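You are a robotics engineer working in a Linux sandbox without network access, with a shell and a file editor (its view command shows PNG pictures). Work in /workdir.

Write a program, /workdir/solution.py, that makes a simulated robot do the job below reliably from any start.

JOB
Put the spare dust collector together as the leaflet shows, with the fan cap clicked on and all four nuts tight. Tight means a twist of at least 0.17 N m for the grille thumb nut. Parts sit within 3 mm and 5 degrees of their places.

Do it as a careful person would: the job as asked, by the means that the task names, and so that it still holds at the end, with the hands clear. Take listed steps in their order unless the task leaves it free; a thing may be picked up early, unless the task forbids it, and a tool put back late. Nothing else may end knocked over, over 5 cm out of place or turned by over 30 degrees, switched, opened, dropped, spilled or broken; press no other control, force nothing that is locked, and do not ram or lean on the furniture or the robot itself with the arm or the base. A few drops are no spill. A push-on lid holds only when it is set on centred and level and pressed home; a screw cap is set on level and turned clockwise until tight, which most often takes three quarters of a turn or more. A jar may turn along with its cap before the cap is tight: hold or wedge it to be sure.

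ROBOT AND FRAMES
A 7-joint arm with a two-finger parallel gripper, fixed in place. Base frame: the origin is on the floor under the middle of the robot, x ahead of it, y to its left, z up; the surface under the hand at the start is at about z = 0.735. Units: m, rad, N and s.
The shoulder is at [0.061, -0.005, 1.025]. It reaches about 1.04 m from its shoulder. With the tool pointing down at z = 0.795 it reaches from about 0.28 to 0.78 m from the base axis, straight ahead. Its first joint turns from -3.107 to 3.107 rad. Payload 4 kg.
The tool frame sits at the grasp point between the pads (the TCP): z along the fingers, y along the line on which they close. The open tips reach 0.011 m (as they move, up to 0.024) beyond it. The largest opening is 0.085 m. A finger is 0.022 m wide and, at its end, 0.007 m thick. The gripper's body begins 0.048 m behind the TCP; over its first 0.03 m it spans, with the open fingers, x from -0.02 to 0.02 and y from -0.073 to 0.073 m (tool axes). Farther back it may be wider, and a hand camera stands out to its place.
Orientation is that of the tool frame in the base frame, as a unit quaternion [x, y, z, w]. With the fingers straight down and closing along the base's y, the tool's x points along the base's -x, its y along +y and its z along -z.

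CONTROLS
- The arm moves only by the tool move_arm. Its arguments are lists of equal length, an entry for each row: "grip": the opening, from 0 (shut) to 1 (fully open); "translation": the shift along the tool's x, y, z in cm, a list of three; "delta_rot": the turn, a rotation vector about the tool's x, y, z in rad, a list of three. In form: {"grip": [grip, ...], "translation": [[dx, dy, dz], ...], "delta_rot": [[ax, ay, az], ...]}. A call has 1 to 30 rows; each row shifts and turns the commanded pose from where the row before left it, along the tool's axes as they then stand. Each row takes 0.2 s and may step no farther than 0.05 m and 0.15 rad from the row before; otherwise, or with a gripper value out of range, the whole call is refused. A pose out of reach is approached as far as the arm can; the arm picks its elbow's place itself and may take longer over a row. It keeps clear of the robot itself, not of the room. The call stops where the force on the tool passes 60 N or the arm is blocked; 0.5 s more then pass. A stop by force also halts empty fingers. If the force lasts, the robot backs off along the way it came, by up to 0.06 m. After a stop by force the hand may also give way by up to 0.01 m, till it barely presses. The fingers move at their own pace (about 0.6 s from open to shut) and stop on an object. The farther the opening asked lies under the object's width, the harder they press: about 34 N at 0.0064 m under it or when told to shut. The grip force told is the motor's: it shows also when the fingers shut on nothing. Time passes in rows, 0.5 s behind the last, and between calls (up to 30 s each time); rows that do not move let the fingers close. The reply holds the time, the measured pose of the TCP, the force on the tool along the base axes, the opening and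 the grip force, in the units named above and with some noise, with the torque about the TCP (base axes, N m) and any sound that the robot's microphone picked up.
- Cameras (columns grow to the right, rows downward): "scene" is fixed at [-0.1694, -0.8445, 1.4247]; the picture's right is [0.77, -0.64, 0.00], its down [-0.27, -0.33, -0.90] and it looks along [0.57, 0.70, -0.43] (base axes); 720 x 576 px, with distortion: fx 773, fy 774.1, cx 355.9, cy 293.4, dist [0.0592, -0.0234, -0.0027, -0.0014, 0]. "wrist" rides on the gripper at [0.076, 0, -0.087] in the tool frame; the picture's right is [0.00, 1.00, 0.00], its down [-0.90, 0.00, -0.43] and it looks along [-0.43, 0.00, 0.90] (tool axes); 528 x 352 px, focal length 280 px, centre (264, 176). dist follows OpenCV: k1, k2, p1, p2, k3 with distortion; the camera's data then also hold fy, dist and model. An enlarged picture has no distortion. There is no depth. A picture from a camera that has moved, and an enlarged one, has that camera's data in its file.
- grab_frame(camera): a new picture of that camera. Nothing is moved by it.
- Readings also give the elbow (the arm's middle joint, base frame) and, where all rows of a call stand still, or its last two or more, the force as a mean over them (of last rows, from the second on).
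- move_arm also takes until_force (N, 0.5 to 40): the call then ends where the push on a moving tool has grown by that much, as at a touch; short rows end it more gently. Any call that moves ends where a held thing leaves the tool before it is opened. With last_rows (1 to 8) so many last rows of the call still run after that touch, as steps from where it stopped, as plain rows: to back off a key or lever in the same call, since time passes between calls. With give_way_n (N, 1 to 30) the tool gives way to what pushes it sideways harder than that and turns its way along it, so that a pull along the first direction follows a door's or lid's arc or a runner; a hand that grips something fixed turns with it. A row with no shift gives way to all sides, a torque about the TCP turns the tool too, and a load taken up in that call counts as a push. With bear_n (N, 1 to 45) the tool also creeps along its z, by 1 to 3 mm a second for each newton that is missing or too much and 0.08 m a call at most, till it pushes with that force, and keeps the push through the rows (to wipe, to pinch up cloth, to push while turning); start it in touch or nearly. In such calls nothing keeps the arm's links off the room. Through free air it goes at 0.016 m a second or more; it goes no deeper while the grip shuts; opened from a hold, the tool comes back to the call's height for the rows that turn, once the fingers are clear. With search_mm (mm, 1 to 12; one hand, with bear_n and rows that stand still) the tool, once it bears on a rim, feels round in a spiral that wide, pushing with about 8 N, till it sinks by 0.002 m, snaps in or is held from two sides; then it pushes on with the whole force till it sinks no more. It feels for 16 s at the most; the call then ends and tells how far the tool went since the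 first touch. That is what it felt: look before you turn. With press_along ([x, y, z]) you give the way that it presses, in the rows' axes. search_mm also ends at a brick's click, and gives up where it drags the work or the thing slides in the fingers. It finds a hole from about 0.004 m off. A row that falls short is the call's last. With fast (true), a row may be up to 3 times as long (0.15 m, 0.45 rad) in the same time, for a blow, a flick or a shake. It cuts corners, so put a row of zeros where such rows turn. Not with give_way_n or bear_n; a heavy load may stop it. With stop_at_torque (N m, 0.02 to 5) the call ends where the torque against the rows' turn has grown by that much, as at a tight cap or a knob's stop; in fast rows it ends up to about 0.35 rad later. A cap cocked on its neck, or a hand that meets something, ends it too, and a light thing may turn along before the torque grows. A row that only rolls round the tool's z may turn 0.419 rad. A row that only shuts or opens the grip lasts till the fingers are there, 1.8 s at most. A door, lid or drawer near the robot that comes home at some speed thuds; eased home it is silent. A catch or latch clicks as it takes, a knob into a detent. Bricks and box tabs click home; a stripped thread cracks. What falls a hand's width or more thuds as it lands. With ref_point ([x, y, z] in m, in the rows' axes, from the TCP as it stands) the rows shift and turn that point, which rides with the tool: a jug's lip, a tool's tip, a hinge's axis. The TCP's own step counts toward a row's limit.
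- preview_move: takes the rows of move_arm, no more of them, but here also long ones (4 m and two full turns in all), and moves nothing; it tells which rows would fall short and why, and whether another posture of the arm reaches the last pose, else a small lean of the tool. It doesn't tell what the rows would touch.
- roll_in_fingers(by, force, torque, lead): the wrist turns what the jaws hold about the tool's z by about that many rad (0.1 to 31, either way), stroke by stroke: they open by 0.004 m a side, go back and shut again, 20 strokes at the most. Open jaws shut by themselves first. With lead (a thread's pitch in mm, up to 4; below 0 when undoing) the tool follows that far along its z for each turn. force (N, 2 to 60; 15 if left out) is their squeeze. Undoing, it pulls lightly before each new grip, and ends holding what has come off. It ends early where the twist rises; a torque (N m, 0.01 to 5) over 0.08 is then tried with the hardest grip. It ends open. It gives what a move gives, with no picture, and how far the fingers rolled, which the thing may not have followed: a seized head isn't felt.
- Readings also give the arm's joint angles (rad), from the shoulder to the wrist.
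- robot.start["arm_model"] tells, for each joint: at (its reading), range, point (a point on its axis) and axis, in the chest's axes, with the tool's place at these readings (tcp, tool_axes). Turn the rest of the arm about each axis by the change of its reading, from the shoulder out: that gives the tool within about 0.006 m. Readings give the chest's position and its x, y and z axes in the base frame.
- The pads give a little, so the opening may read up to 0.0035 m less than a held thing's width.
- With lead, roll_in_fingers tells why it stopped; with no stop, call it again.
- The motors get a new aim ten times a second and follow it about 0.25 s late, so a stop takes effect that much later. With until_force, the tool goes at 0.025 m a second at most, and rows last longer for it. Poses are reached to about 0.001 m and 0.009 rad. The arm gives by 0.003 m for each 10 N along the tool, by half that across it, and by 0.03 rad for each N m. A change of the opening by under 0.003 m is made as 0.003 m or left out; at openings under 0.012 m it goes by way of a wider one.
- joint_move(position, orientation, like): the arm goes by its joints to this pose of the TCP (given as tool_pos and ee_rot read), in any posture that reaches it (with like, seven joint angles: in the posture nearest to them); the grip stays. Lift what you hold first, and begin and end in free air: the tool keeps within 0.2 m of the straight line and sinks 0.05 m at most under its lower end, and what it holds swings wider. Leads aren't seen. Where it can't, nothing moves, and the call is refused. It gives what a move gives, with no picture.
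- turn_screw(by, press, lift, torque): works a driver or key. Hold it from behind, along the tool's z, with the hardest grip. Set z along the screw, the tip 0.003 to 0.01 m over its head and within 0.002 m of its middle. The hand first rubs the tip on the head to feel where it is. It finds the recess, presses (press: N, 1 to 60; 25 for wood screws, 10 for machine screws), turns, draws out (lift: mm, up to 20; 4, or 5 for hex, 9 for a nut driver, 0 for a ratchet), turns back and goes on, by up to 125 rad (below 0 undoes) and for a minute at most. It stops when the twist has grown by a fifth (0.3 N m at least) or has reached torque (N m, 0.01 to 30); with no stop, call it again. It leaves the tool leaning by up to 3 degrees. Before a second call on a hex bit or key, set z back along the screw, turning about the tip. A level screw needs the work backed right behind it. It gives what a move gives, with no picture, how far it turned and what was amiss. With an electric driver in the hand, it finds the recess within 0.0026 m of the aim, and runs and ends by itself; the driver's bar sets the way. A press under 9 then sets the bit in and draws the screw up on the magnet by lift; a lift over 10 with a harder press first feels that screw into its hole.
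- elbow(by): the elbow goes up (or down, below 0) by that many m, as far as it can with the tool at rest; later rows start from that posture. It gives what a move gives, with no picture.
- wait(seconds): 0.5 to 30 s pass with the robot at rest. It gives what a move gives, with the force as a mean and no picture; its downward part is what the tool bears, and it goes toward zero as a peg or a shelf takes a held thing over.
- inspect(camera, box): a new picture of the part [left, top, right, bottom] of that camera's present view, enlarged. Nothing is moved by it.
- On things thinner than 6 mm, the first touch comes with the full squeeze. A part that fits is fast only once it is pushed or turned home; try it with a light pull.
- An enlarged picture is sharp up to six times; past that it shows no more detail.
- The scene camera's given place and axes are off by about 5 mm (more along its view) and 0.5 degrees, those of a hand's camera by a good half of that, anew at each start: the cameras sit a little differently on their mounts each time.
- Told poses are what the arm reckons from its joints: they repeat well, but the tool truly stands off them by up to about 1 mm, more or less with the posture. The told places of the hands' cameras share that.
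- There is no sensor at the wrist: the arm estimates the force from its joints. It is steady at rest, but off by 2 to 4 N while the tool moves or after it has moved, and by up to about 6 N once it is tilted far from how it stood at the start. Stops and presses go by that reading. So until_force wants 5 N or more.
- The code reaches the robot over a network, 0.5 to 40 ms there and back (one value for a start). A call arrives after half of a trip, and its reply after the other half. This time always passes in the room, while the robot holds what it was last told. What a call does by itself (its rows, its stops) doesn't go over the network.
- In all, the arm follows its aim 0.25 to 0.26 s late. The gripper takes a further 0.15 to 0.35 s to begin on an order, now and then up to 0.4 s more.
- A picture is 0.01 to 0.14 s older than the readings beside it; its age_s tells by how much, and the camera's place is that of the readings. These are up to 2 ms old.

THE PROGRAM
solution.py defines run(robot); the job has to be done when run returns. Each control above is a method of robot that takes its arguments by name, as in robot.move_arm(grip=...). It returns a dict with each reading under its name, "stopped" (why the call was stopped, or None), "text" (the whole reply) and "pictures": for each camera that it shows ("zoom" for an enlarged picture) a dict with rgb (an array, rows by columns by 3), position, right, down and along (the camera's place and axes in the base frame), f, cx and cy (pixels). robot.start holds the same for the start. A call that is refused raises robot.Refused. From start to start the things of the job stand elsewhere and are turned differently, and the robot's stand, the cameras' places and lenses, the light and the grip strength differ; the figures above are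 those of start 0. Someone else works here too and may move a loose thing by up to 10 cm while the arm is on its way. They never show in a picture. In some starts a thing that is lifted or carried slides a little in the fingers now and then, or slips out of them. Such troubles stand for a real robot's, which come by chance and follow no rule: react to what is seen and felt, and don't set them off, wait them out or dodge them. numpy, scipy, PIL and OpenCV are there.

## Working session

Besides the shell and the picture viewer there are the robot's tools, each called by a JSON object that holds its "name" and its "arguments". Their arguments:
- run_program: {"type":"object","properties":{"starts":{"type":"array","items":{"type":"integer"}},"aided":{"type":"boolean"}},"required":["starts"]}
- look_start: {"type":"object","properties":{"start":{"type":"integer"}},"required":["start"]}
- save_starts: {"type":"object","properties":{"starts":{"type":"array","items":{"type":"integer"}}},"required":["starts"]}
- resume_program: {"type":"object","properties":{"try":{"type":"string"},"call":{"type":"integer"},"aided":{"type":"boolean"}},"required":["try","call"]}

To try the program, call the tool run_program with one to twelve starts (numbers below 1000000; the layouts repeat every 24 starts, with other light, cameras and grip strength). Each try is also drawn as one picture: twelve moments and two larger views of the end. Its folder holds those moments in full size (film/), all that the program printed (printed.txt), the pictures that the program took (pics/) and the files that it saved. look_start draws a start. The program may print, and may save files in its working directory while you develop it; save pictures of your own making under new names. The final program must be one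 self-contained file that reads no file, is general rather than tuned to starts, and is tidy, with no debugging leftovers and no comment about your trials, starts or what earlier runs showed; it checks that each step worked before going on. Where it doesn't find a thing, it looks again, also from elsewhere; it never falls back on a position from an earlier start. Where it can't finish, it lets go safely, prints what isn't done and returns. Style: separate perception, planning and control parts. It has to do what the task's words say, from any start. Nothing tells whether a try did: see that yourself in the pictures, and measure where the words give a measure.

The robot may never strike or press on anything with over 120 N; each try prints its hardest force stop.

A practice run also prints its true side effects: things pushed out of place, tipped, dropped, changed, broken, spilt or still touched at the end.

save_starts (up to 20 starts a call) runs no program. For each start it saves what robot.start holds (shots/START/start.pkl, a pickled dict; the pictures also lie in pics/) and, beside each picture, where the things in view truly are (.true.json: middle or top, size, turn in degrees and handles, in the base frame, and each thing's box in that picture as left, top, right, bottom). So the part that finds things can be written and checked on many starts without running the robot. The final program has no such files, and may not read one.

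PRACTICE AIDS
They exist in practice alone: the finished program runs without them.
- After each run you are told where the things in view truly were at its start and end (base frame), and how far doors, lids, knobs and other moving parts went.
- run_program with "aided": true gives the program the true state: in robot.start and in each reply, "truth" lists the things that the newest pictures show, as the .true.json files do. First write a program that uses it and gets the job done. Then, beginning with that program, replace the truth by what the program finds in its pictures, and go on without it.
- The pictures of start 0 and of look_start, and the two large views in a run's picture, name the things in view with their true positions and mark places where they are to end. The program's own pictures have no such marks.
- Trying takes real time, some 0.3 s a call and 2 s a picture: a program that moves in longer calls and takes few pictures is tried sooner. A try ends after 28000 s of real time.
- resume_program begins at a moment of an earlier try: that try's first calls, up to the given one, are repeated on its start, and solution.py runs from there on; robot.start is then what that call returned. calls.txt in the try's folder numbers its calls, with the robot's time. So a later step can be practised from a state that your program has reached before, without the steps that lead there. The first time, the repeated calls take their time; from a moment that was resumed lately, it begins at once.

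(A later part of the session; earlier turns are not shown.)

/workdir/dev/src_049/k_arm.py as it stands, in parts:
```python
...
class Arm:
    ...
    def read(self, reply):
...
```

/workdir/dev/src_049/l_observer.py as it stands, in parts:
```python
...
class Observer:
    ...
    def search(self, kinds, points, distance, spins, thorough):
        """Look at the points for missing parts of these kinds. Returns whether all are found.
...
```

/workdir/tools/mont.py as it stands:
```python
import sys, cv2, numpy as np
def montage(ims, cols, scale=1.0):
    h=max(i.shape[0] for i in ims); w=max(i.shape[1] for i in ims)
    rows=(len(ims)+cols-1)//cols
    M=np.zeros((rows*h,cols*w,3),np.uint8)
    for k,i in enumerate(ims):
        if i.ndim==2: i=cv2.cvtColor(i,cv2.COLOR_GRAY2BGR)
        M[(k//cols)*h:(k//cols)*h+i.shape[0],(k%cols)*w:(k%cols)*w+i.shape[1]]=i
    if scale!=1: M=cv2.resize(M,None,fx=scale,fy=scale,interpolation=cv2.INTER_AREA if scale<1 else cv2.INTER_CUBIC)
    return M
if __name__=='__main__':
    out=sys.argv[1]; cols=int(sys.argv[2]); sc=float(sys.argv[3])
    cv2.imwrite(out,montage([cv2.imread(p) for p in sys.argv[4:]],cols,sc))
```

```bash
cd /workdir && cat src/p_job.py
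```

```text
# =============================================================================
# The job
# =============================================================================

TRIES = 8
TIGHT = 0.17  # N m


class Failure(Exception):
    """The job cannot be taken any further."""


class Seat:
    """Where the leaflet puts a part: at a point of its base part (sizes in mm).

    Counted from there, the part is brought to the height `rise`, first meets the assembly at
    `entry` and is let go at `short`.
    """

    def __init__(self, kind, base, at, rise, entry, short=0.0):
        self.kind, self.base, self.at = kind, base, Pose(np.array(at) * MM)
        self.rise, self.entry, self.short = rise * MM, entry * MM, short * MM
        self.part, self.tried, self.done = None, False, False


def leaflet():
    return [Seat(MOTOR, HOUSING, (0, 0, 11.5), 30, 6),
            Seat(FAN, MOTOR, (0, 0, 19.7), 40, 23),
            Seat(CAP, MOTOR, (0, 0, 37), 25, 6, 2),
            *[Seat(SLEEVE, HOUSING, (x, y, 11.5), 100, 87.5, 15.5) for x, y in STUDS],
            Seat(FRAME, HOUSING, (0, 0, 61.5), 50, 37.5),
            *[Seat(FILTER, FRAME, (x, 0, 5), 45, 5) for x in (-36, 36)],
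            Seat(GRILLE, FRAME, (0, 0, 23), 27, 14.5),
            *[Seat(NUT, GRILLE, (x, y, 3), 24, 11.5, 6.3) for x, y in STUDS],
            Seat(REST, GRILLE, (0, 62, 3), 25, 10.7)]


class Job:
    """Takes the leaflet's steps in their order and tries a step anew after a setback."""

    def __init__(self, robot):
        self.scene = Scene()
        self.arm = Arm(robot, self.scene)
        self.reach, self.start = self.arm.reach, self.arm.pose.p
        self.observer = Observer(self.arm, self.scene)
        self.hand = Hand(self.arm, self.scene, self.observer)
        self.seats = leaflet()
        self.part, self.astray = None, False

    def do(self):
        self.arm.unwind()
        self.attempt(self.find_housing)
        self.attempt(self.find_parts)
        self.attempt(self.bring_housing_near)
        for seat in self.seats:
            self.attempt(self.install, seat)

    def attempt(self, step, *arguments):
        for count in range(1, TRIES + 1):
            try:
                if count > 1:
                    self.recover()
                step(*arguments)
                self.part, self.astray = None, False
                return
            except Setback as setback:
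                if count == TRIES:
                    raise Failure(str(setback)) from setback

    def recover(self):
        """After a setback, free the hand and look anew for what may have moved.

        Where a part could not even be taken, the table is not as it was seen and is surveyed again.
        """
        part, untaken = self.part, self.hand.held is None and not self.astray
        self.hand.put_back()
        self.hand.rise(max(0.0, TRAVEL_HEIGHT + 30 * MM - self.arm.pose.p[2]))
        self.arm.set_opening(50 * MM)
        if self.astray:
            self.astray = not self.observer.seek_assembly()
        if part in self.scene.parts and not part.fitted:
            self.find_again(part)
        self.part = None
        if untaken and self.scene.ground.known:
            self.find_parts()

    def find_again(self, part):
        """Forget how a loose part lies and look for it anew; it may have dropped into a seat."""
        self.scene.parts.remove(part)
        self.arm.set_opening(50 * MM)
        guesses = [self.seated(seat, part.pose) for seat in self.seats
                   if seat.kind is part.kind and not seat.part and self.scene.of_kind(seat.base, True)]
        guesses = [pose for pose in guesses if norm((pose.p - part.middle)[:2]) < 30 * MM]
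        if not self.observer.trace(part, guesses):
            self.observer.survey([part.kind], part.middle)

    def fitted(self, kind):
        return self.scene.of_kind(kind, True)[0]

    def place_of(self, seat):
        return self.fitted(seat.base).pose @ seat.at

    def find_housing(self):
        self.scene.parts = []
        if not self.observer.survey([HOUSING], self.reach.point(0.15, 0.57, TABLE)):
            raise Failure("the housing was not found")
        housing = self.scene.parts[0]
        self.observer.study(housing)
        housing.fitted = True
        self.observer.find_stand(housing)

    def find_parts(self):
        self.scene.forget_survey()
        self.observer.survey(KINDS)
        self.scene.ground.find_rims()
        if not self.scene.ground.known:
            self.scene.ground.known = [self.start, *(part.middle for part in self.scene.parts)]

    def bring_housing_near(self):
        """Slide the housing toward the base if a nut could not be turned where it stands."""
        housing = self.fitted(HOUSING)
        if studs_in_reach(self.reach, housing.pose):
            return
        self.part, self.astray = housing, True
        places = nearer_places(self.scene, self.reach, housing)[:3]
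        moves = level_moves(HOUSING, rough=True)
        transfers = (plan_transfer(self.scene, self.reach, housing, moves, [place], 0.0) for place in places)
        transfer = next(filter(None, transfers), None)
        if transfer is None:
            raise Failure("the housing cannot be brought within reach")
        self.hand.take(housing, transfer.grasp)
        self.arm.follow([self.hand.tool_for(transfer.place)], 4 * MM, 0.03, until_force=20)
        self.hand.sync(self.arm.pose)
        housing.pose = Pose.flat(*housing.pose.p[:2], TABLE, housing.pose.yaw)
        self.hand.let_go()
        if not self.observer.seek_assembly() or not studs_in_reach(self.reach, housing.pose):
            raise Setback("the housing does not stand within reach")

    def choose(self, seat):
        """The loose part to take for a seat and how, after righting it or bringing it nearer if need be."""
        kind, moves = seat.kind, level_moves(seat.kind)
        for _ in range(8):
            if not self.scene.of_kind(kind, False) and not self.observer.survey([kind], self.start):
                raise Setback(f"no {kind.name} was found")
            parts = self.scene.of_kind(kind, False)
            fallen = [part for part in parts if part.fallen]
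            if fallen and self.fetch(fallen):
                continue
            places, rise = kind.alike(self.place_of(seat).raised(seat.short), 12), seat.rise - seat.short
            plans = [(part, plan_transfer(self.scene, self.reach, part, moves, places, rise))
                     for part in parts if not part.fallen]
            plans = [plan for plan in plans if plan[1] is not None]
            if plans:
                return min(plans, key=lambda plan: plan[1].cost)
            if not self.fetch(parts) and not any(self.draw_out(part) for part in parts):
                break
        self.part = next(iter(self.scene.of_kind(kind, False)), None)
        raise Setback(f"the {kind.name} cannot be taken")

    def fetch(self, parts):
        """Set one of the parts on a free spot, as upright as can be. Returns whether one was in reach."""
        for part in parts:
            if not free_spots(self.scene, self.reach, part):
                self.observer.map_ground(survey_points(self.scene, self.reach, (0.42, 0.6), 1.0, 0.22))
            places = [Pose.flat(*spot, k * math.pi / 6)
                      for spot in free_spots(self.scene, self.reach, part) for k in range(12)]
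            moves = righting_moves(part) if part.fallen else level_moves(part.kind, rough=True)
            transfer = plan_transfer(self.scene, self.reach, part, moves, places, 60 * MM)
            if transfer is not None:
                break
        else:
            return False
        self.part, fallen = part, part.fallen
        self.hand.take(part, transfer.grasp)
        self.hand.lift()
        self.hand.carry(transfer.place.raised(30 * MM))
        self.hand.check_held()
        self.hand.move(transfer.place.raised(15 * MM))
        self.hand.lower(transfer.place, [0.0, 4 * MM])
        self.hand.let_go(2 * part.kind.radius if part.fallen else 0.0)
        if fallen:
            self.find_again(part)
        else:
            part.pose = Pose.flat(*part.pose.p[:2], TABLE + 2 * MM, part.pose.yaw)
        self.part = None
        return True

    def draw_out(self, part):
        """Draw a part away from what leaves the fingers no room. Returns whether that could be tried."""
        poses = plan_drag(self.scene, self.reach, part)
        if poses is not None:
            self.hand.drag(part, *poses)
            self.find_again(part)
        return poses is not None

    def measure_seat(self, seat):
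        """Measure the assembly from over a seat, looking past a wide part on both sides."""
        base, part = self.fitted(seat.base), self.hand.held
        if part is None or not part.kind.wide:
            return self.observer.follow_assembly(base)
        seen, middle = False, part.pose
        for side in (-1, 1):
            self.hand.move(middle.shifted(side * 55 * MM * self.arm.aim.R[:, 1] * (1, 1, 0)))
            seen |= self.observer.follow_assembly(base, not seen)
        return seen

    def install(self, seat):
        """One step of the leaflet, taken up where an earlier try left off."""
        there = [part for part in self.scene.of_kind(seat.kind, False) if self.lies_in(seat, part.pose)]
        self.check_fitted(seat, seat.part or (there[0] if there else self.fit(seat)))
        if seat.kind is CAP:
            self.click(seat)
        elif seat.kind is NUT:
            self.screw(seat)
        seat.done = True

    def fit(self, seat):
        """Take a loose part and set it into its seat. Returns the part."""
        part, transfer = self.choose(seat)
        self.part, doubted = part, seat.tried
        turned = self.place_of(seat).raised(seat.short).inverse() @ transfer.place

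        def place(height):
            return self.place_of(seat).raised(height) @ turned

        self.hand.take(part, transfer.grasp)
        self.hand.lift()
        clear = max(seat.rise, TABLE + 111 * MM - place(0).p[2])
        self.hand.carry(place(clear))
        self.hand.check_held()
        self.astray = seat.tried = True
        if not self.measure_seat(seat) and not doubted:
            raise Setback(f"the seat of the {seat.kind.name} does not show")
        self.hand.move(place(clear))
        if clear > seat.rise + 5 * MM:
            self.hand.move(place(seat.rise))
            self.measure_seat(seat)
        self.insert(seat, place)
        self.hand.let_go()
        return part

    def insert(self, seat, place):
        """Lower the held part into its seat; where it catches, feel for the way in or look again."""
        for _ in range(3):
            self.hand.move(place(seat.entry + 7 * MM))
            left = self.hand.lower(place(seat.short), [seat.entry - seat.short, 0.0])
            if left > 1.7 * MM and self.hand.holds():
                left = self.hand.lower(place(seat.short), [left])
            if left > 1.7 * MM and self.hand.holds():
                left = self.hand.feel_for(place(seat.short))
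            if left < 2.5 * MM and self.hand.holds():
                return
            self.hand.move(self.hand.held.pose.raised(seat.rise - seat.short - left))
            self.hand.check_held()
            self.measure_seat(seat)
            self.hand.move(place(seat.rise))
        raise Setback(f"the {seat.kind.name} does not go into its seat")

    def seated(self, seat, pose):
        """The pose of a part in the seat, as it is before any pressing or screwing, nearest to this one."""
        place = self.place_of(seat).raised(seat.short if seat.kind in (CAP, NUT) else 0.0)
        if seat.kind in (FAN, CAP, SLEEVE, NUT):
            return place @ Pose(R=yawed(pose.yaw - place.yaw))
        return seat.kind.nearest_like(place, pose.yaw)

    def lies_in(self, seat, pose):
        change = change_between(seat.kind, self.seated(seat, pose), pose)
        lowest = -4 * MM - (seat.short if seat.kind is NUT else 0.0)
        return norm(change[:2]) < 2.5 * MM and lowest < change[2] < 2.5 * MM and norm(change[3:]) < 0.05

    def check_fitted(self, seat, part):
        """Look whether the part that was let go lies in its seat."""
        self.part, self.astray = part, True
        part.fitted, seat.part = False, None
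        for again in (False, True):
            if again and self.observer.look_at(part.middle, 0.18 + part.kind.radius):
                self.measure_seat(seat)
            part.pose = self.seated(seat, part.pose)
            part.covariance = spread((0.7, 0.7, 2.5), (0.7, 0.7, 2))
            found, view = self.observer.sight(part, part.covariance)
            if found.support > 0.5 and self.lies_in(seat, found.pose):
                part.covariance = spread(0.5, 0.4)
                part.fuse(found, view)
                # Later seats count from the part's axes, so these have to be the housing's.
                part.pose = part.kind.nearest_like(part.pose, self.place_of(seat).yaw)
                part.fitted, seat.part = True, part
                return
        raise Setback(f"the {seat.kind.name} does not lie in its seat")

    def click(self, seat):
        """Press the cap home, unless it has clicked as it was set on."""
        if not self.arm.snapped:
            self.hand.press(seat.part.pose((0, 0, CAP.height)))
        if not self.arm.snapped:
            raise Setback("the fan cap did not click")
        seat.part.pose = self.place_of(seat)

    def screw(self, seat):
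        """Run a nut down its stud and tighten it, with as much twist to spare as the grip can bear."""
        nut = seat.part
        for strokes, spare in ((8, 0.07), (2, 0.05), (3, 0.04), (7, 0.03)):
            self.hand.straddle(self.place_of(seat).p)
            if not self.measure_seat(seat):
                raise Setback("the grille does not show")
            self.hand.run_down(self.place_of(seat).p, strokes)
            self.measure_seat(seat)
            nut.pose = self.place_of(seat).raised(2 * MM)
            found, _ = self.observer.sight(nut, spread((0.4, 0.4, 3), (0.4, 0.4, 10)))
            down = found.support > 0.5 and found.pose.p[2] - self.place_of(seat).p[2] < 1.5 * MM
            tight = down and self.hand.tighten(self.place_of(seat).p, TIGHT + spare)
            self.hand.rise(25 * MM)
            if tight:
                nut.pose = self.place_of(seat)
                return
        raise Setback("a nut does not get tight")

    def withdraw(self):
        """Put down whatever is held and take the hand clear of the work."""
        try:
            self.hand.put_back()
            self.arm.set_opening(max(self.arm.opening, 36 * MM))
            bearing = np.clip(self.reach.bearing(self.arm.pose.p), -0.3, 0.5)
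            self.arm.travel(self.reach.upright(self.reach.point(bearing, 0.45, TABLE + 0.25), 0.0))
        except Setback as setback:
            print(f"The hand could not be cleared: {setback}.")


def run(robot):
    job = Job(robot)
    try:
        job.do()
    except Exception as failure:  # whatever ends the job, the hand still has to let go safely
        print(f"Stopped: {failure}.")
    job.withdraw()
    left = [seat.kind.name for seat in job.seats if not seat.done]
    print(f"Not done: {', '.join(left)}." if left else "The dust collector is assembled.")
```

```bash
cd /workdir && cat dev/debug.py | head -120; cat tools/dev.py; sed -n 1,22p runs/050_start465/log.txt | cut -c1-230
```

```text
# ---- dev only ----
import pickle, time, functools
np.set_printoptions(suppress=True, linewidth=200, precision=2)
TK={'dust collector housing':HOUSING,'fan motor':MOTOR,'fan wheel':FAN,'fan cap':CAP,'wrist rest':REST,'pleated filter':FILTER,'grille thumb nut':NUT,'spacer sleeve':SLEEVE,'filter frame':FRAME,'slotted grille':GRILLE}
def tpose(t): return Pose.flat(t['centre'][0],t['centre'][1],t['foot_top_z'][0] if t['tilt']<1 else t['centre'][2]-0.009,np.radians(t['yaw']))
DEV={'n':0,'pic':0,'truth':None,'t':0}
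def fmt(p): return f'[{p.p[0]*1000:.1f} {p.p[1]*1000:.1f} {(p.p[2]-TABLE)*1000:.1f} y{math.degrees(p.yaw):.1f} t{math.degrees(p.tilt):.1f}]'
LOG=open('log.txt','w'); T0=time.time()
def say(*a): print(f'#{DEV["n"]} t{DEV["t"]:.0f} r{time.time()-T0:.0f}',*a,file=LOG,flush=True)
_read=Arm.read
def read(self,reply):
    _read(self,reply); DEV['t']=reply['t']; DEV['reply']=reply
    extra=[l for l in self.text.split('\n') if l.split(':')[0] not in('t','tool_pos','ee_rot','wrist_force','moment','width','finger_force','joint angles','elbow','chest position','chest axes','mean force','stops so far',"joints allow a turn about the tool's z of")]
    if extra and not reply.get('pictures'): say('   TEXT',' / '.join(extra)[:400],'F',self.force,'w',round(self.width*1000,1),*(['q',self.joints,'elbow',self.elbow] if 'leant' in self.text or 'reach' in self.text else []))
Arm.read=read
_picture=Arm.picture
def picture(self,*a,**k):
    v=_picture(self,*a,**k); DEV['pic']+=1; v.n=DEV['n']
    pickle.dump(dict(pic={k:x for k,x in DEV['last']['pictures']['zoom'].items() if k!='rgb'},mount=(self.mount.p,self.mount.R),seat=(self.seat.p,self.seat.R),width=self.width,truth=DEV['last'].get('truth')),open(f'v{v.n:03d}.pkl','wb'))
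    return v
Arm.picture=picture
_omatch=Observer.match
def omatch(self,part,view,search):
    f=_omatch(self,part,view,search)
    c=change_between(part.kind,part.pose,f.pose)
    say(f'  match v{view.n} {part.kind.name}: sup {f.support:.2f} share {f.share:.2f} d',c[:3]*1000,np.degrees(c[3:]),'surprise %.1f'%(part.surprise(f,view) if f.covariance is not None else -1),fmt(f.pose))
    im=np.ascontiguousarray(view.image[...,::-1].astype(np.uint8))
    others=[(o.kind,o.pose) for o in self.scene.near(part.middle,0.13,[part])]
    P,px,n,sh=model_edges(part.kind,f.pose,view,others)
    if len(P):
        off,g=view.nearest_edges(px,n,3.0)
        for p,gg,o in zip(px,g,off): cv2.circle(im,tuple(np.round(p*8).astype(int)),7,(0,200,0) if gg and abs(o)<1.8 else (0,0,255),-1,cv2.LINE_AA,3)
    cv2.putText(im,f'{view.n} {part.kind.name} {f.support:.2f}',(4,14),0,0.5,(255,0,255),1,cv2.LINE_AA)
    cv2.imwrite(f'm{view.n:03d}_{part.kind.name.split()[-1]}.jpg',im)
    pickle.dump(dict(kind=part.kind.name,guess=(part.pose.p,part.pose.R),search=search,found=(f.pose.p,f.pose.R),others=[(k.name,p.p,p.R) for k,p in others]),open(f'm{view.n:03d}_{part.kind.name.split()[-1]}.pkl','wb'))
    return f
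Observer.match=omatch
def traced(cls,name,show=None):
    fn=getattr(cls,name)
    @functools.wraps(fn)
    def w(self,*a,**k):
        try: r=fn(self,*a,**k)
        except Setback as e:
            say(f'{name} SETBACK',e); raise
        say(name,show(self,r,*a,**k) if show else '')
        return r
    setattr(cls,name,w)
traced(Hand,'take',lambda s,r,part,g:f'{part.kind.name} from tilt {math.degrees(part.pose.tilt):.0f} pitch {math.degrees(g.pitch):.0f} skew {math.degrees(g.skew):.0f} at {g.grip.at*1000} cost {g.cost:.2f} w {s.arm.width*1000:.1f} ff {DEV["reply"]["finger_force"]} in-hand offset {(g.square@s.anchor.inverse()@part.pose).p*1000} {np.degrees(turn_of((g.square@s.anchor.inverse()@part.pose).R))} q {s.arm.joints}')
def truth_near(kind,p):
    c=[t for t in DEV['truth'] or [] if TK.get(t['name']) is kind]
    if not c: return ''
    t=min(c,key=lambda t:norm(np.array(t['centre'])-p)); return f"TRUE {np.array(t['centre'])*1000-(0,0,735)} foot {t['foot_top_z'][0]*1000-735:.0f} yaw {t['yaw']} tilt {t['tilt']}"
traced(Job,'install',lambda s,r,seat:f'DONE {seat.kind.name} {fmt(seat.part.pose)} '+truth_near(seat.kind,seat.part.middle))
traced(Job,'screw',lambda s,r,seat:f'DONE {fmt(s.fitted(HOUSING).pose)} '+truth_near(NUT,seat.part.middle)+' '+truth_near(HOUSING,seat.part.middle))
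traced(Hand,'let_go',lambda s,r,*a:f'lean {math.degrees(math.acos(np.clip(-s.arm.pose.R[2,2],-1,1))):.0f}')
traced(Job,'fetch',lambda s,r,parts:f'{r}')
traced(Job,'find_housing',lambda s,r:f'{fmt(s.fitted(HOUSING).pose)} mount {s.arm.mount.p*1000} stand {s.scene.stand and (s.scene.stand.place.p,s.scene.stand.half,np.degrees(s.scene.stand.place.tilt))}')
traced(Job,'find_parts',lambda s,r:(pickle.dump(dict(parts=[(p.kind.name,p.pose.p,p.pose.R) for p in s.scene.parts],ground=s.scene.ground.map,stand=s.scene.stand and (s.scene.stand.place.p,s.scene.stand.place.R,s.scene.stand.half)),open('scene.pkl','wb')),' '.join(f'{p.kind.name[-4:]}{fmt(p.pose)}' for p in s.scene.parts))[1])
traced(Job,'bring_housing_near',lambda s,r:fmt(s.fitted(HOUSING).pose))
traced(Observer,'seek_assembly'); traced(Observer,'examine',lambda s,r,p:f'{r[0]:.2f} {p.kind.name} mid {r[1].middle*1000-(0,0,735)} y{math.degrees(r[1].pose.yaw):.0f} t{math.degrees(r[1].pose.tilt):.0f} '+truth_near(p.kind,p.middle)); traced(Hand,'put_back'); traced(Arm,'unwind',lambda s,r:f'{s.joints}')
traced(Hand,'press',lambda s,r,p:f'{s.arm.snapped}'); traced(Job,'click'); traced(Hand,'feel_for',lambda s,r,p:f'left {r*1000:.1f}'); traced(Hand,'tighten',lambda s,r,p,t:f'{r} {t:.2f}'); traced(Hand,'run_down',lambda s,r,*a:f'q {s.arm.joints}')
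traced(Hand,'roll',lambda s,r,a,*b:f'{a:.1f} F {s.arm.force} Mz {DEV["reply"]["moment"][2]:.2f} sw {s.reach.swivel(s.arm.pose,s.arm.elbow)[0]:.2f} w {s.arm.width*1000:.1f} ff {DEV["reply"]["finger_force"]}')
traced(Observer,'trace',lambda s,r,l,g:f'{r} {len(g)} {l.kind.name} near {l.middle*1000} '+('' if r else truth_near(l.kind,l.middle)))
_suspects=suspects
def suspects(kind,views,others):
    pickle.dump(dict(kind=kind.name,views=[v.n for v in views],others=[(k.name,p.p,p.R) for k,p in others],truth=DEV['truth']),open(f'loc{views[0].n:03d}.pkl','wb'))
    return _suspects(kind,views,others)
_likeliest=likeliest
def likeliest(kind,pose,views,others):
    pickle.dump(dict(kind=kind.name,pose=(pose.p,pose.R),views=[v.n for v in views],others=[(k.name,p.p,p.R) for k,p in others],truth=DEV['truth']),open(f'lik{views[0].n:03d}.pkl','wb'))
    return _likeliest(kind,pose,views,others)
_order=Arm.order
def order(self,name,**k):
    q=self.joints; p=self.pose; t=DEV['t']; sw=self.reach.swivel(self.pose,self.elbow); _order(self,name,**k)
    if name=='elbow': say('elbow',k,'swivel %.2f -> %.2f'%(sw[0],self.reach.swivel(self.pose,self.elbow)[0]),q[:3],self.joints[:3],'moved %.1f'%(norm(self.pose.p-p.p)*1000),'dt %.1f'%(DEV['t']-t))
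Arm.order=order
_do=Job.do
def do(self):
    try: _do(self)
    except Failure as e: say('FAILURE',e); raise
    except Exception:
        import traceback; say('CRASH',traceback.format_exc()); print('CRASH'); raise
Job.do=do
traced(Hand,'lower',lambda s,r,place,*a,**k:f'left {r*1000:.1f} F {s.arm.force} lateral {(s.held.pose.p-place.p)[:2]*1000}')

class Spy:
    def __init__(self,robot):
        self._r=robot; self.start=dict(robot.start); self.Refused=robot.Refused
        if 'wrist' not in self.start.get('pictures',{}): self.start['pictures']={'wrist':dict(rgb=np.zeros((352,528,3)),f=279.5,cx=264.,cy=176.)}
    def __getattr__(self,name):
        fn=getattr(self._r,name)
        def w(**k):
            DEV['n']+=1; r=fn(**k); DEV['last']=r
            if r.get('pictures') and 'truth' in r: DEV['truth']=r['truth']
            return r
        return w
_init=Arm.__init__
Arm.__init__=lambda self,robot,scene:_init(self,Spy(robot),scene)
if hasattr(Hand,'drag'): traced(Hand,'drag',lambda s,r,p,a,b:f'lean {math.degrees(norm(s.reach.lean_and_spin(a)[0])):.0f} way {(b.p-a.p)*1000}')
import sys,pickle,json,os,glob,time
sys.path.insert(0,'/workdir/tools')
from mont import montage
for f in sorted(glob.glob('/workdir/src/[a-y]_*.py')): exec(compile(open(f).read(),f,'exec'))
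np.set_printoptions(suppress=True,linewidth=200,precision=2)
TK={'dust collector housing':HOUSING,'fan motor':MOTOR,'fan wheel':FAN,'fan cap':CAP,'wrist rest':REST,'pleated filter':FILTER,'grille thumb nut':NUT,'spacer sleeve':SLEEVE,'filter frame':FRAME,'slotted grille':GRILLE}
def tpose(t): return Pose.flat(t['centre'][0],t['centre'][1],t['foot_top_z'][0] if t['tilt']<1 else t['centre'][2]-0.009,np.radians(t['yaw']))
def draw(view,items,scale=2,others=()):
    im=cv2.resize(view.image[...,::-1].astype(np.uint8),None,fx=scale,fy=scale,interpolation=cv2.INTER_CUBIC)
    for kind,pose in items:
        P,px,n,sh=model_edges(kind,pose,view,others)
        if len(P)==0: continue
        off,f=view.nearest_edges(px,n,2.0)
        for p,g,o in zip(px,f,off): cv2.circle(im,tuple(np.round((p+0.5)*scale*8-4).astype(int)),9,(0,200,0) if g and abs(o)<1.2 else (0,0,255),-1,cv2.LINE_AA,3)
    return im
from PIL import Image
def load_view(run,n):
    d=pickle.load(open(f'{run}/v{n:03d}.pkl','rb')); pic=dict(d['pic']); pic['rgb']=np.array(Image.open(sorted(glob.glob(f'{run}/pics/*_zoom.png'),key=lambda f:int(os.path.basename(f).split('_')[0]))[view_numbers(run).index(n)]).convert('RGB'))
    v=View(pic,Pose(*d['mount']),d['width'],Pose(*d['seat'])); v.n=n; v.truth=d.get('truth'); return v
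def view_numbers(run): return sorted(int(os.path.basename(f)[1:-4]) for f in glob.glob(f'{run}/v*.pkl'))
#1 t4 r2 unwind [ 0.42  0.46 -0.03  1.23  0.01  1.45  1.5 ]
#5 t7 r6 examine 0.93 housing mid [714.89   7.59  54.1 ] y49 t0 
#7 t10 r9   match v7 housing: sup 0.89 share 1.00 d [-6.18  2.98 -2.59] [0.5  0.43 0.05] surprise 28.1 [708.6 10.8 2.1 y48.7 t0.3]
#9 t13 r12   match v9 housing: sup 0.85 share 1.00 d [ 1.   -0.07 -1.48] [0.23 0.06 0.06] surprise 5.3 [716.1 7.5 3.2 y48.7 t0.3]
#11 t18 r16   match v11 housing: sup 0.89 share 1.00 d [-1.54 -9.03 -2.13] [-0.06  0.3  -0.01] surprise 39.0 [713.4 -1.7 2.5 y48.7 t0.3]
#13 t21 r20   match v13 housing: sup 0.88 share 1.00 d [-8.94 -6.37 -3.06] [0.19 0.46 0.05] surprise 44.1 [705.8 1.1 1.6 y48.7 t0.2]
#15 t22 r23   match v15 housing: sup 0.86 share 1.00 d [-8.77 -6.26 -4.2 ] [0.21 0.3  0.09] surprise 39.6 [706.1 1.3 0.4 y48.8 t0.1]
#17 t26 r27   match v17 housing: sup 0.87 share 1.00 d [-1.41 -9.33 -3.21] [ 0.13  0.27 -0.03] surprise 38.9 [713.5 -1.9 1.4 y48.6 t0.1]
#19 t31 r32   match v19 housing: sup 0.89 share 1.00 d [ 0.7   0.72 -2.07] [0.31 0.22 0.11] surprise 6.6 [715.7 8.3 2.6 y48.8 t0.1]
#21 t35 r37   match v21 housing: sup 0.86 share 1.00 d [-6.49  2.86 -4.29] [0.45 0.45 0.04] surprise 28.2 [708.3 10.6 0.4 y48.7 t0.2]
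#25 t41 r43 find_housing [711.4 4.4 -0.1 y138.4 t0.0] mount [-0.82  2.02  5.2 ] stand (array([0.95, 0.03, 0.88]), array([0.22, 0.18]), np.float64(60.07480683706793))
#55 t106 r282 find_parts sing[711.4 4.4 -0.1 y138.4 t0.0] rame[727.1 392.7 4.8 y71.5 t0.2] ille[790.4 -436.0 12.3 y-46.9 t0.2] heel[730.4 229.5 4.2 y11.4 t0.1] rest[813.2 231.5 3.9 y89.6 t2.0] lter[603.6 -415.7 4.5 y-0.2 t3.2] lte
#57 t115 r290   match v57 housing: sup 0.90 share 0.64 d [-0.08 -0.21 -0.24] [-0.07  0.17 -0.01] surprise 0.2 [711.1 4.2 -0.3 y138.4 t0.2]
#60 t120 r294   match v60 housing: sup 0.87 share 0.47 d [-0.08 -0.18 -0.2 ] [ 0.18 -0.18 -0.01] surprise 1.3 [711.2 4.1 -0.5 y138.4 t0.1]
#61 t121 r295 take housing from tilt 0 pitch 0 skew 0 at [ 0.  78.2] cost 0.00 w 3.4 ff 25.5 in-hand offset [ 0.31  0.   -0.5 ] [-0.    0.03  0.  ] q [ 0.1   0.95  0.4   1.22 -0.37  1.05 -0.39]
#64 t127 r300 let_go lean 0
#66 t131 r304 seek_assembly 
#66 t131 r304 bring_housing_near SETBACK the housing does not stand within reach
#66 t131 r304 put_back 
#70 t135 r308 seek_assembly 
#72 t137 r310   match v72 housing: sup 0.91 share 0.64 d [ 0.03  0.15 -0.33] [-0.15 -0.07 -0.02] surprise 0.2 [670.6 -5.6 -0.3 y137.7 t0.2]
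#75 t141 r313   match v75 housing: sup 0.81 share 0.46 d [-0.14  0.03 -0.06] [-0.01  0.05  0.02] surprise 0.7 [670.4 -5.5 -0.4 y137.7 t0.2]
```

```bash
cd /workdir && ls shots | head -40; ls shots/18 shots/18/pics; python - <<'E'
import json,glob
f=sorted(glob.glob('shots/18/**/*.true.json',recursive=True)); print(f)
d=json.load(open(f[0])); print(type(d)); print(json.dumps(d)[:900])
E
sed -n 200,283p src/h_plan.py
```

```text
0
1
10
11
12
13
14
15
16
17
18
19
2
20
200
201
202
203
204
205
206
207
208
209
21
210
211
212
213
214
215
216
217
218
219
22
220
221
222
223
shots/18:
pics
start.pkl

shots/18/pics:
000_scene.json
000_scene.png
000_scene.true.json
000_wrist.json
000_wrist.png
000_wrist.true.json
['shots/18/pics/000_scene.true.json', 'shots/18/pics/000_wrist.true.json']
<class 'dict'>
{"time_s": 0.0, "things": [{"name": "dust collector housing", "centre": [0.709, 0.129, 0.784], "size": [0.16, 0.16, 0.099], "yaw": 164.0, "tilt": 0, "foot_top_z": [0.735, 0.834], "box": [341, 242, 458, 344]}, {"name": "fan motor", "centre": [0.562, 0.399, 0.76], "size": [0.04, 0.04, 0.043], "yaw": 112.0, "tilt": 0, "foot_top_z": [0.739, 0.782], "box": [245, 239, 275, 268]}, {"name": "fan wheel", "centre": [0.682, 0.373, 0.748], "size": [0.096, 0.096, 0.017], "yaw": 104.0, "tilt": 0, "foot_top_z": [0.739, 0.756], "box": [302, 244, 351, 268]}, {"name": "spacer sleeve", "centre": [0.705, -0.02, 0.764], "size": [0.016, 0.016, 0.05], "yaw": -174.0, "tilt": 0, "foot_top_z": [0.739, 0.789], "box": [431, 330, 444, 368]}, {"name": "spacer sleeve", "centre": [0.673, -0.258, 0.764], "size": [0.016, 0.016, 0.05], "yaw": 68.0, "tilt": 0, "foot_top_z": [0.739, 0.789], "box": [504, 443, 524, 491]}, {"n
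    tipping = math.atan2((kind.skin[:, :2] @ -unit(pose.R[2, :2])).max(), kind.height / 2)
    fall = pose(kind.skin)[:, 2].min()
    if pose.tilt < tipping + 0.02:
        return 3 * max(0.0, pose.tilt - 0.6 * tipping) + 0.5 * pose.tilt + 80 * fall
    return 3 + 3 * abs(pose.tilt - math.pi / 2) + 160 * fall


def righting_moves(part):
    """Ways to take a fallen part and let it go so that it drops upright, or else lies handier."""
    kind, moves = part.kind, []
    grips = [grip for grip in GRIPS[kind] if (part.pose @ kind.lying(grip.tilt).inverse()).tilt < 1.35]
    for grip, pitch in itertools.product(grips, np.radians([0, 15, 30, 40, 48, 55, 62, -15, -28, -38])):
        for direction, skew in itertools.product(np.r_[grip.across, grip.across + math.pi],
                                                 [0.0, *grip.skews, *-grip.skews]):
            grasp = Grasp(kind, grip, direction, pitch, skew)
            off = math.acos(np.clip(-grasp.square.R[2, 2], -1, 1))
            on_side = float(np.clip(off - math.pi / 2, 0.0, 1.36))
            for lean in {min(off, limit) for limit in (0, 0.6, 0.72, 0.85, 1, 1.12, 1.25, 1.36, on_side)}:
                pose = let_go_at(kind, grasp, lean)
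                if not (lean and kind is SLEEVE and pose.tilt > 0.1):
                    cost = dropping_cost(kind, pose) + 0.5 * (pitch ** 2 + lean ** 2) + 8 * abs(skew)
                    moves.append((grip.cost + cost, grasp, pose))
    return moves


def doubt(scene, part, tool):
    """A cost for a tool pose that was tried before, or from which other things hide the part."""
    points, eye = part.pose(part.kind.core), tool(CAMERA.p)
    hidden = np.zeros(len(points), bool)
    for other in scene.near_hand(tool, [part]):
        local = other.pose.inverse()
        hidden |= other.kind.hides(local(points), local(eye), 0.0)
    offsets = [tool.inverse() @ earlier for earlier in scene.takes]
    tries = sum(norm(offset.p) < 15 * MM and norm(turn_of(offset.R)) < 0.6 for offset in offsets)
    return 0.6 * hidden.mean() + 0.2 * tries ** 2


def taking_cost(scene, part, grasp):
    """How near the hand comes to other things, and to rims, as it takes a part."""
    tool = part.pose @ grasp.tool
    others = scene.near_hand(tool, [part])
    room = scene.clearance(tool, grasp.opening, others)
    if room < 2 * MM or scene.clearance(tool, grasp.opening, [part]) < 0.5 * MM - grasp.grip.touch:
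        return math.inf
    room = min(room, scene.clearance(tool.raised(30 * MM), grasp.opening, others))
    if footprints(tool, grasp.grip.width)[:, 2].min() < TABLE + MM:
        return math.inf
    tips = footprints(tool, grasp.opening)
    weight = 2.0 if tips[:, 2].min() < TABLE + 12 * MM else 0.1
    hazard = scene.ground.hazard(np.vstack([tips, footprints(tool, grasp.grip.width + 2 * MM)]), weight)
    return math.inf if room < 2 * MM else max(0.0, 1 - room / (12 * MM)) + hazard


def leaving_cost(reach, tool, place):
    """The arm's strain at a place; a part that stays fallen is best laid where the hand can lean along it."""
    across = yawed(reach.bearing(tool.p))[:, 1]
    return reach.strain(tool) + 0.4 * abs(tool.R[:, 1] @ across) * (place.tilt > 1.0)


def plan_transfer(scene, reach, part, moves, places, rise):
    """The best move that brings a part to one of the places, coming down by `rise` at the end."""
    best, taking = Transfer(None, None, math.inf), {}
    for cost, grasp, attitude in sorted(moves, key=lambda move: move[0]):
        if cost + 0.05 >= best.cost:
            break
        tool = part.pose @ grasp.tool
        if (taking.get(grasp) == math.inf or not reach.allows(tool)
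                or not reach.allows(hovering(tool, grasp.opening))):
            continue
        ends = [(place @ attitude @ grasp.square, place @ attitude) for place in places]
        ends = [(leaving_cost(reach, end, place), end, place) for end, place in ends
                if reach.allows(end) and reach.allows(end.raised(rise))]
        if ends and grasp not in taking:
            taking[grasp] = reach.strain(tool) + taking_cost(scene, part, grasp) + doubt(scene, part, tool)
        for leaving, end, place in sorted(ends, key=lambda end: end[0])[:8]:
            total = cost + taking[grasp] + leaving
            if total >= best.cost:
                break
            if all(scene.clearance(pose, grasp.grip.width + 6 * MM, scene.near_hand(pose, [part])) > 0.8 * MM
                   for pose in {end, slid_out(end)}):
                best = Transfer(grasp, place, total)
    return None if best.grasp is None else best
```

```bash
cd /workdir && export OMP_NUM_THREADS=1 OPENBLAS_NUM_THREADS=1 && cat tools/t_rim.py | head -30; grep -n -A32 "^class Ground" src/*.py | cut -c1-150 | head -60; grep -n -A14 "^class Stand" src/*.py | cut -c1-150; python - <<'E'
import glob,re,os,collections,math
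res=collections.defaultdict(list)
for f in sorted(glob.glob('runs/0[345][0-9]_start*/log.txt')):
    run=f.split('/')[1]
    if run[:3] not in ('033','037','042','043','044','050'): continue
    t=open(f).read()
    a=re.search(r'find_housing \[(\S+) (\S+) \S+ y(\S+)',t); b=re.search(r'bring_housing_near \[(\S+) (\S+) \S+ y(\S+)',t)
    if a and b:
        a=list(map(float,a.groups())); b=list(map(float,b.groups()))
        d=math.hypot(a[0]-b[0],a[1]-b[1])
        if d>2: res[int(run.split('start')[1])%24].append((run,round(d),round((b[2]-a[2]+180)%360-180),t.count('bring_housing_near SETBACK')))
for k in sorted(res): print(k,res[k])
E
```

```text
exec(open('/workdir/tools/dev.py').read())
KN={k.name:k for k in KINDS}
def load_scene(f):
    d=pickle.load(open(f,'rb')); sc=Scene(); sc.ground.map=d['ground']
    sc.parts=[Part(KN[n],Pose(p,R),spread(1,1)) for n,p,R in d['parts']]; sc.parts[0].fitted=True
    return sc
if __name__=='__main__':
  lays=[int(a) for a in sys.argv[1:]]; ims=[]
  for f in sorted(glob.glob('runs/*/scene.pkl')):
    n=int(f.split('start')[1].split('/')[0])
    if n%24 not in lays: continue
    sc=load_scene(f); reach=Reach(pickle.load(open(f'shots/{n%24}/start.pkl','rb')))
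    if sc.ground.map.shape!=(1000,550) or not sc.of_kind(CAP,False): continue
    cap=sc.of_kind(CAP,False)[0]; t0=time.time(); sc.ground.find_rims(); print('%.1fs'%(time.time()-t0),end=' ')
    r,c=sc.ground.cells(cap.middle); im=sc.ground.map[r-22:r+22,c-22:c+22]
    im=cv2.cvtColor(cv2.resize((255-np.minimum(im,2)*35-170*np.minimum(1,sc.ground.rims[r-22:r+22,c-22:c+22])).astype(np.uint8),None,fx=8,fy=8,interpolation=0),cv2.COLOR_GRAY2BGR)
    rows=[]
    for cost,g,_ in level_moves(CAP):
        tool=cap.pose@g.tool
        if cost<0.45 and reach.allows(tool): rows.append((cost+taking_cost(sc,cap,g)+reach.strain(tool),cost,g,tool))
    rows.sort(key=lambda r:r[0])
    print(f[5:18],' | '.join('%.2f p%.0f d%.0f a%.0f'%(t,math.degrees(g.pitch),math.degrees(math.atan2(tool.R[1,1],tool.R[0,1]))%180,(abs(cost-0.22)<1e-6)*5.5) for t,cost,g,tool in rows[:4]+[r for r in rows if abs(r[1]-0.22)>1e-6][:1]))
    P=lambda p:tuple((((p[:2]-sc.ground.CORNER)/0.002-(c-22,r-22)+0.5)*8).astype(int))
    for p in footprints(rows[0][3],rows[0][2].opening): cv2.circle(im,P(p),2,(0,0,255),-1)
    cv2.circle(im,P(cap.middle),38,(255,0,0),1); cv2.putText(im,f[5:17],(3,14),0,0.5,(255,0,255))
    ims.append(im)
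  cv2.imwrite('view/top.png',montage(ims,4))
src/f_find.py:264:class Ground:
src/f_find.py-265-    """A map of the table: 0 where it was seen smooth, 1 at edges such as a tray's rim, 2 unseen.
src/f_find.py-266-
src/f_find.py-267-    `rims` rises to 1 on long straight runs of edges, `bumps` counts how often the fingers have met
src/f_find.py-268-    something at each place, and `known` lists points that are known to lie over the table.
src/f_find.py-269-    """
src/f_find.py-270-
src/f_find.py-271-    CELL, CORNER, NEAREST = 2 * MM, np.array([0.0, -1.0]), 0.28
src/f_find.py-272-
src/f_find.py-273-    def __init__(self):
src/f_find.py-274-        self.map = np.full((1000, 550), 2, np.uint8)
src/f_find.py-275-        self.rims, self.bumps = np.zeros((2, *self.map.shape), np.float32)
src/f_find.py-276-        self.known = []
src/f_find.py-277-
src/f_find.py-278-    def forget(self):
src/f_find.py-279-        self.map[:] = 2
src/f_find.py-280-
src/f_find.py-281-    def cells(self, points):
src/f_find.py-282-        cells = np.round((np.asarray(points)[..., :2] - self.CORNER) / self.CELL).astype(int)
src/f_find.py-283-        cells = np.clip(cells, 0, np.array(self.map.shape[::-1]) - 1)
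src/f_find.py-284-        return cells[..., 1], cells[..., 0]
src/f_find.py-285-
src/f_find.py-286-    def add(self, view):
src/f_find.py-287-        edges = (view.distances.min(0) < 2.5).astype(np.uint8)
src/f_find.py-288-        edges[-12:] = 2
src/f_find.py-289-        lens = np.array([[view.f, 0, view.centre[0]], [0, view.f, view.centre[1]], [0, 0, 1]])
src/f_find.py-290-        plane = view.camera.inverse() @ Pose(np.r_[self.CORNER, TABLE + 7 * MM])
src/f_find.py-291-        seen = cv2.warpPerspective(edges, lens @ np.c_[plane.R[:, :2] * self.CELL, plane.p],
src/f_find.py-292-                                   self.map.shape[::-1], flags=cv2.INTER_NEAREST | cv2.WARP_INVERSE_MAP,
src/f_find.py-293-                                   borderValue=2)
src/f_find.py-294-        self.map = np.minimum(self.map, seen)
src/f_find.py-295-
src/f_find.py-296-    def find_rims(self):
4 [('037_start388', 32, 0, 0), ('043_start412', 28, 1, 0), ('050_start460', 28, 1, 0)]
9 [('037_start393', 44, 7, 1), ('043_start417', 42, -1, 0), ('050_start465', 44, 0, 1)]
18 [('033_start354', 52, 2, 0), ('042_start402', 49, 15, 0), ('043_start426', 49, 1, 0)]
20 [('033_start356', 38, 2, 1), ('042_start404', 40, 1, 0), ('044_start428', 43, 2, 1)]
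```

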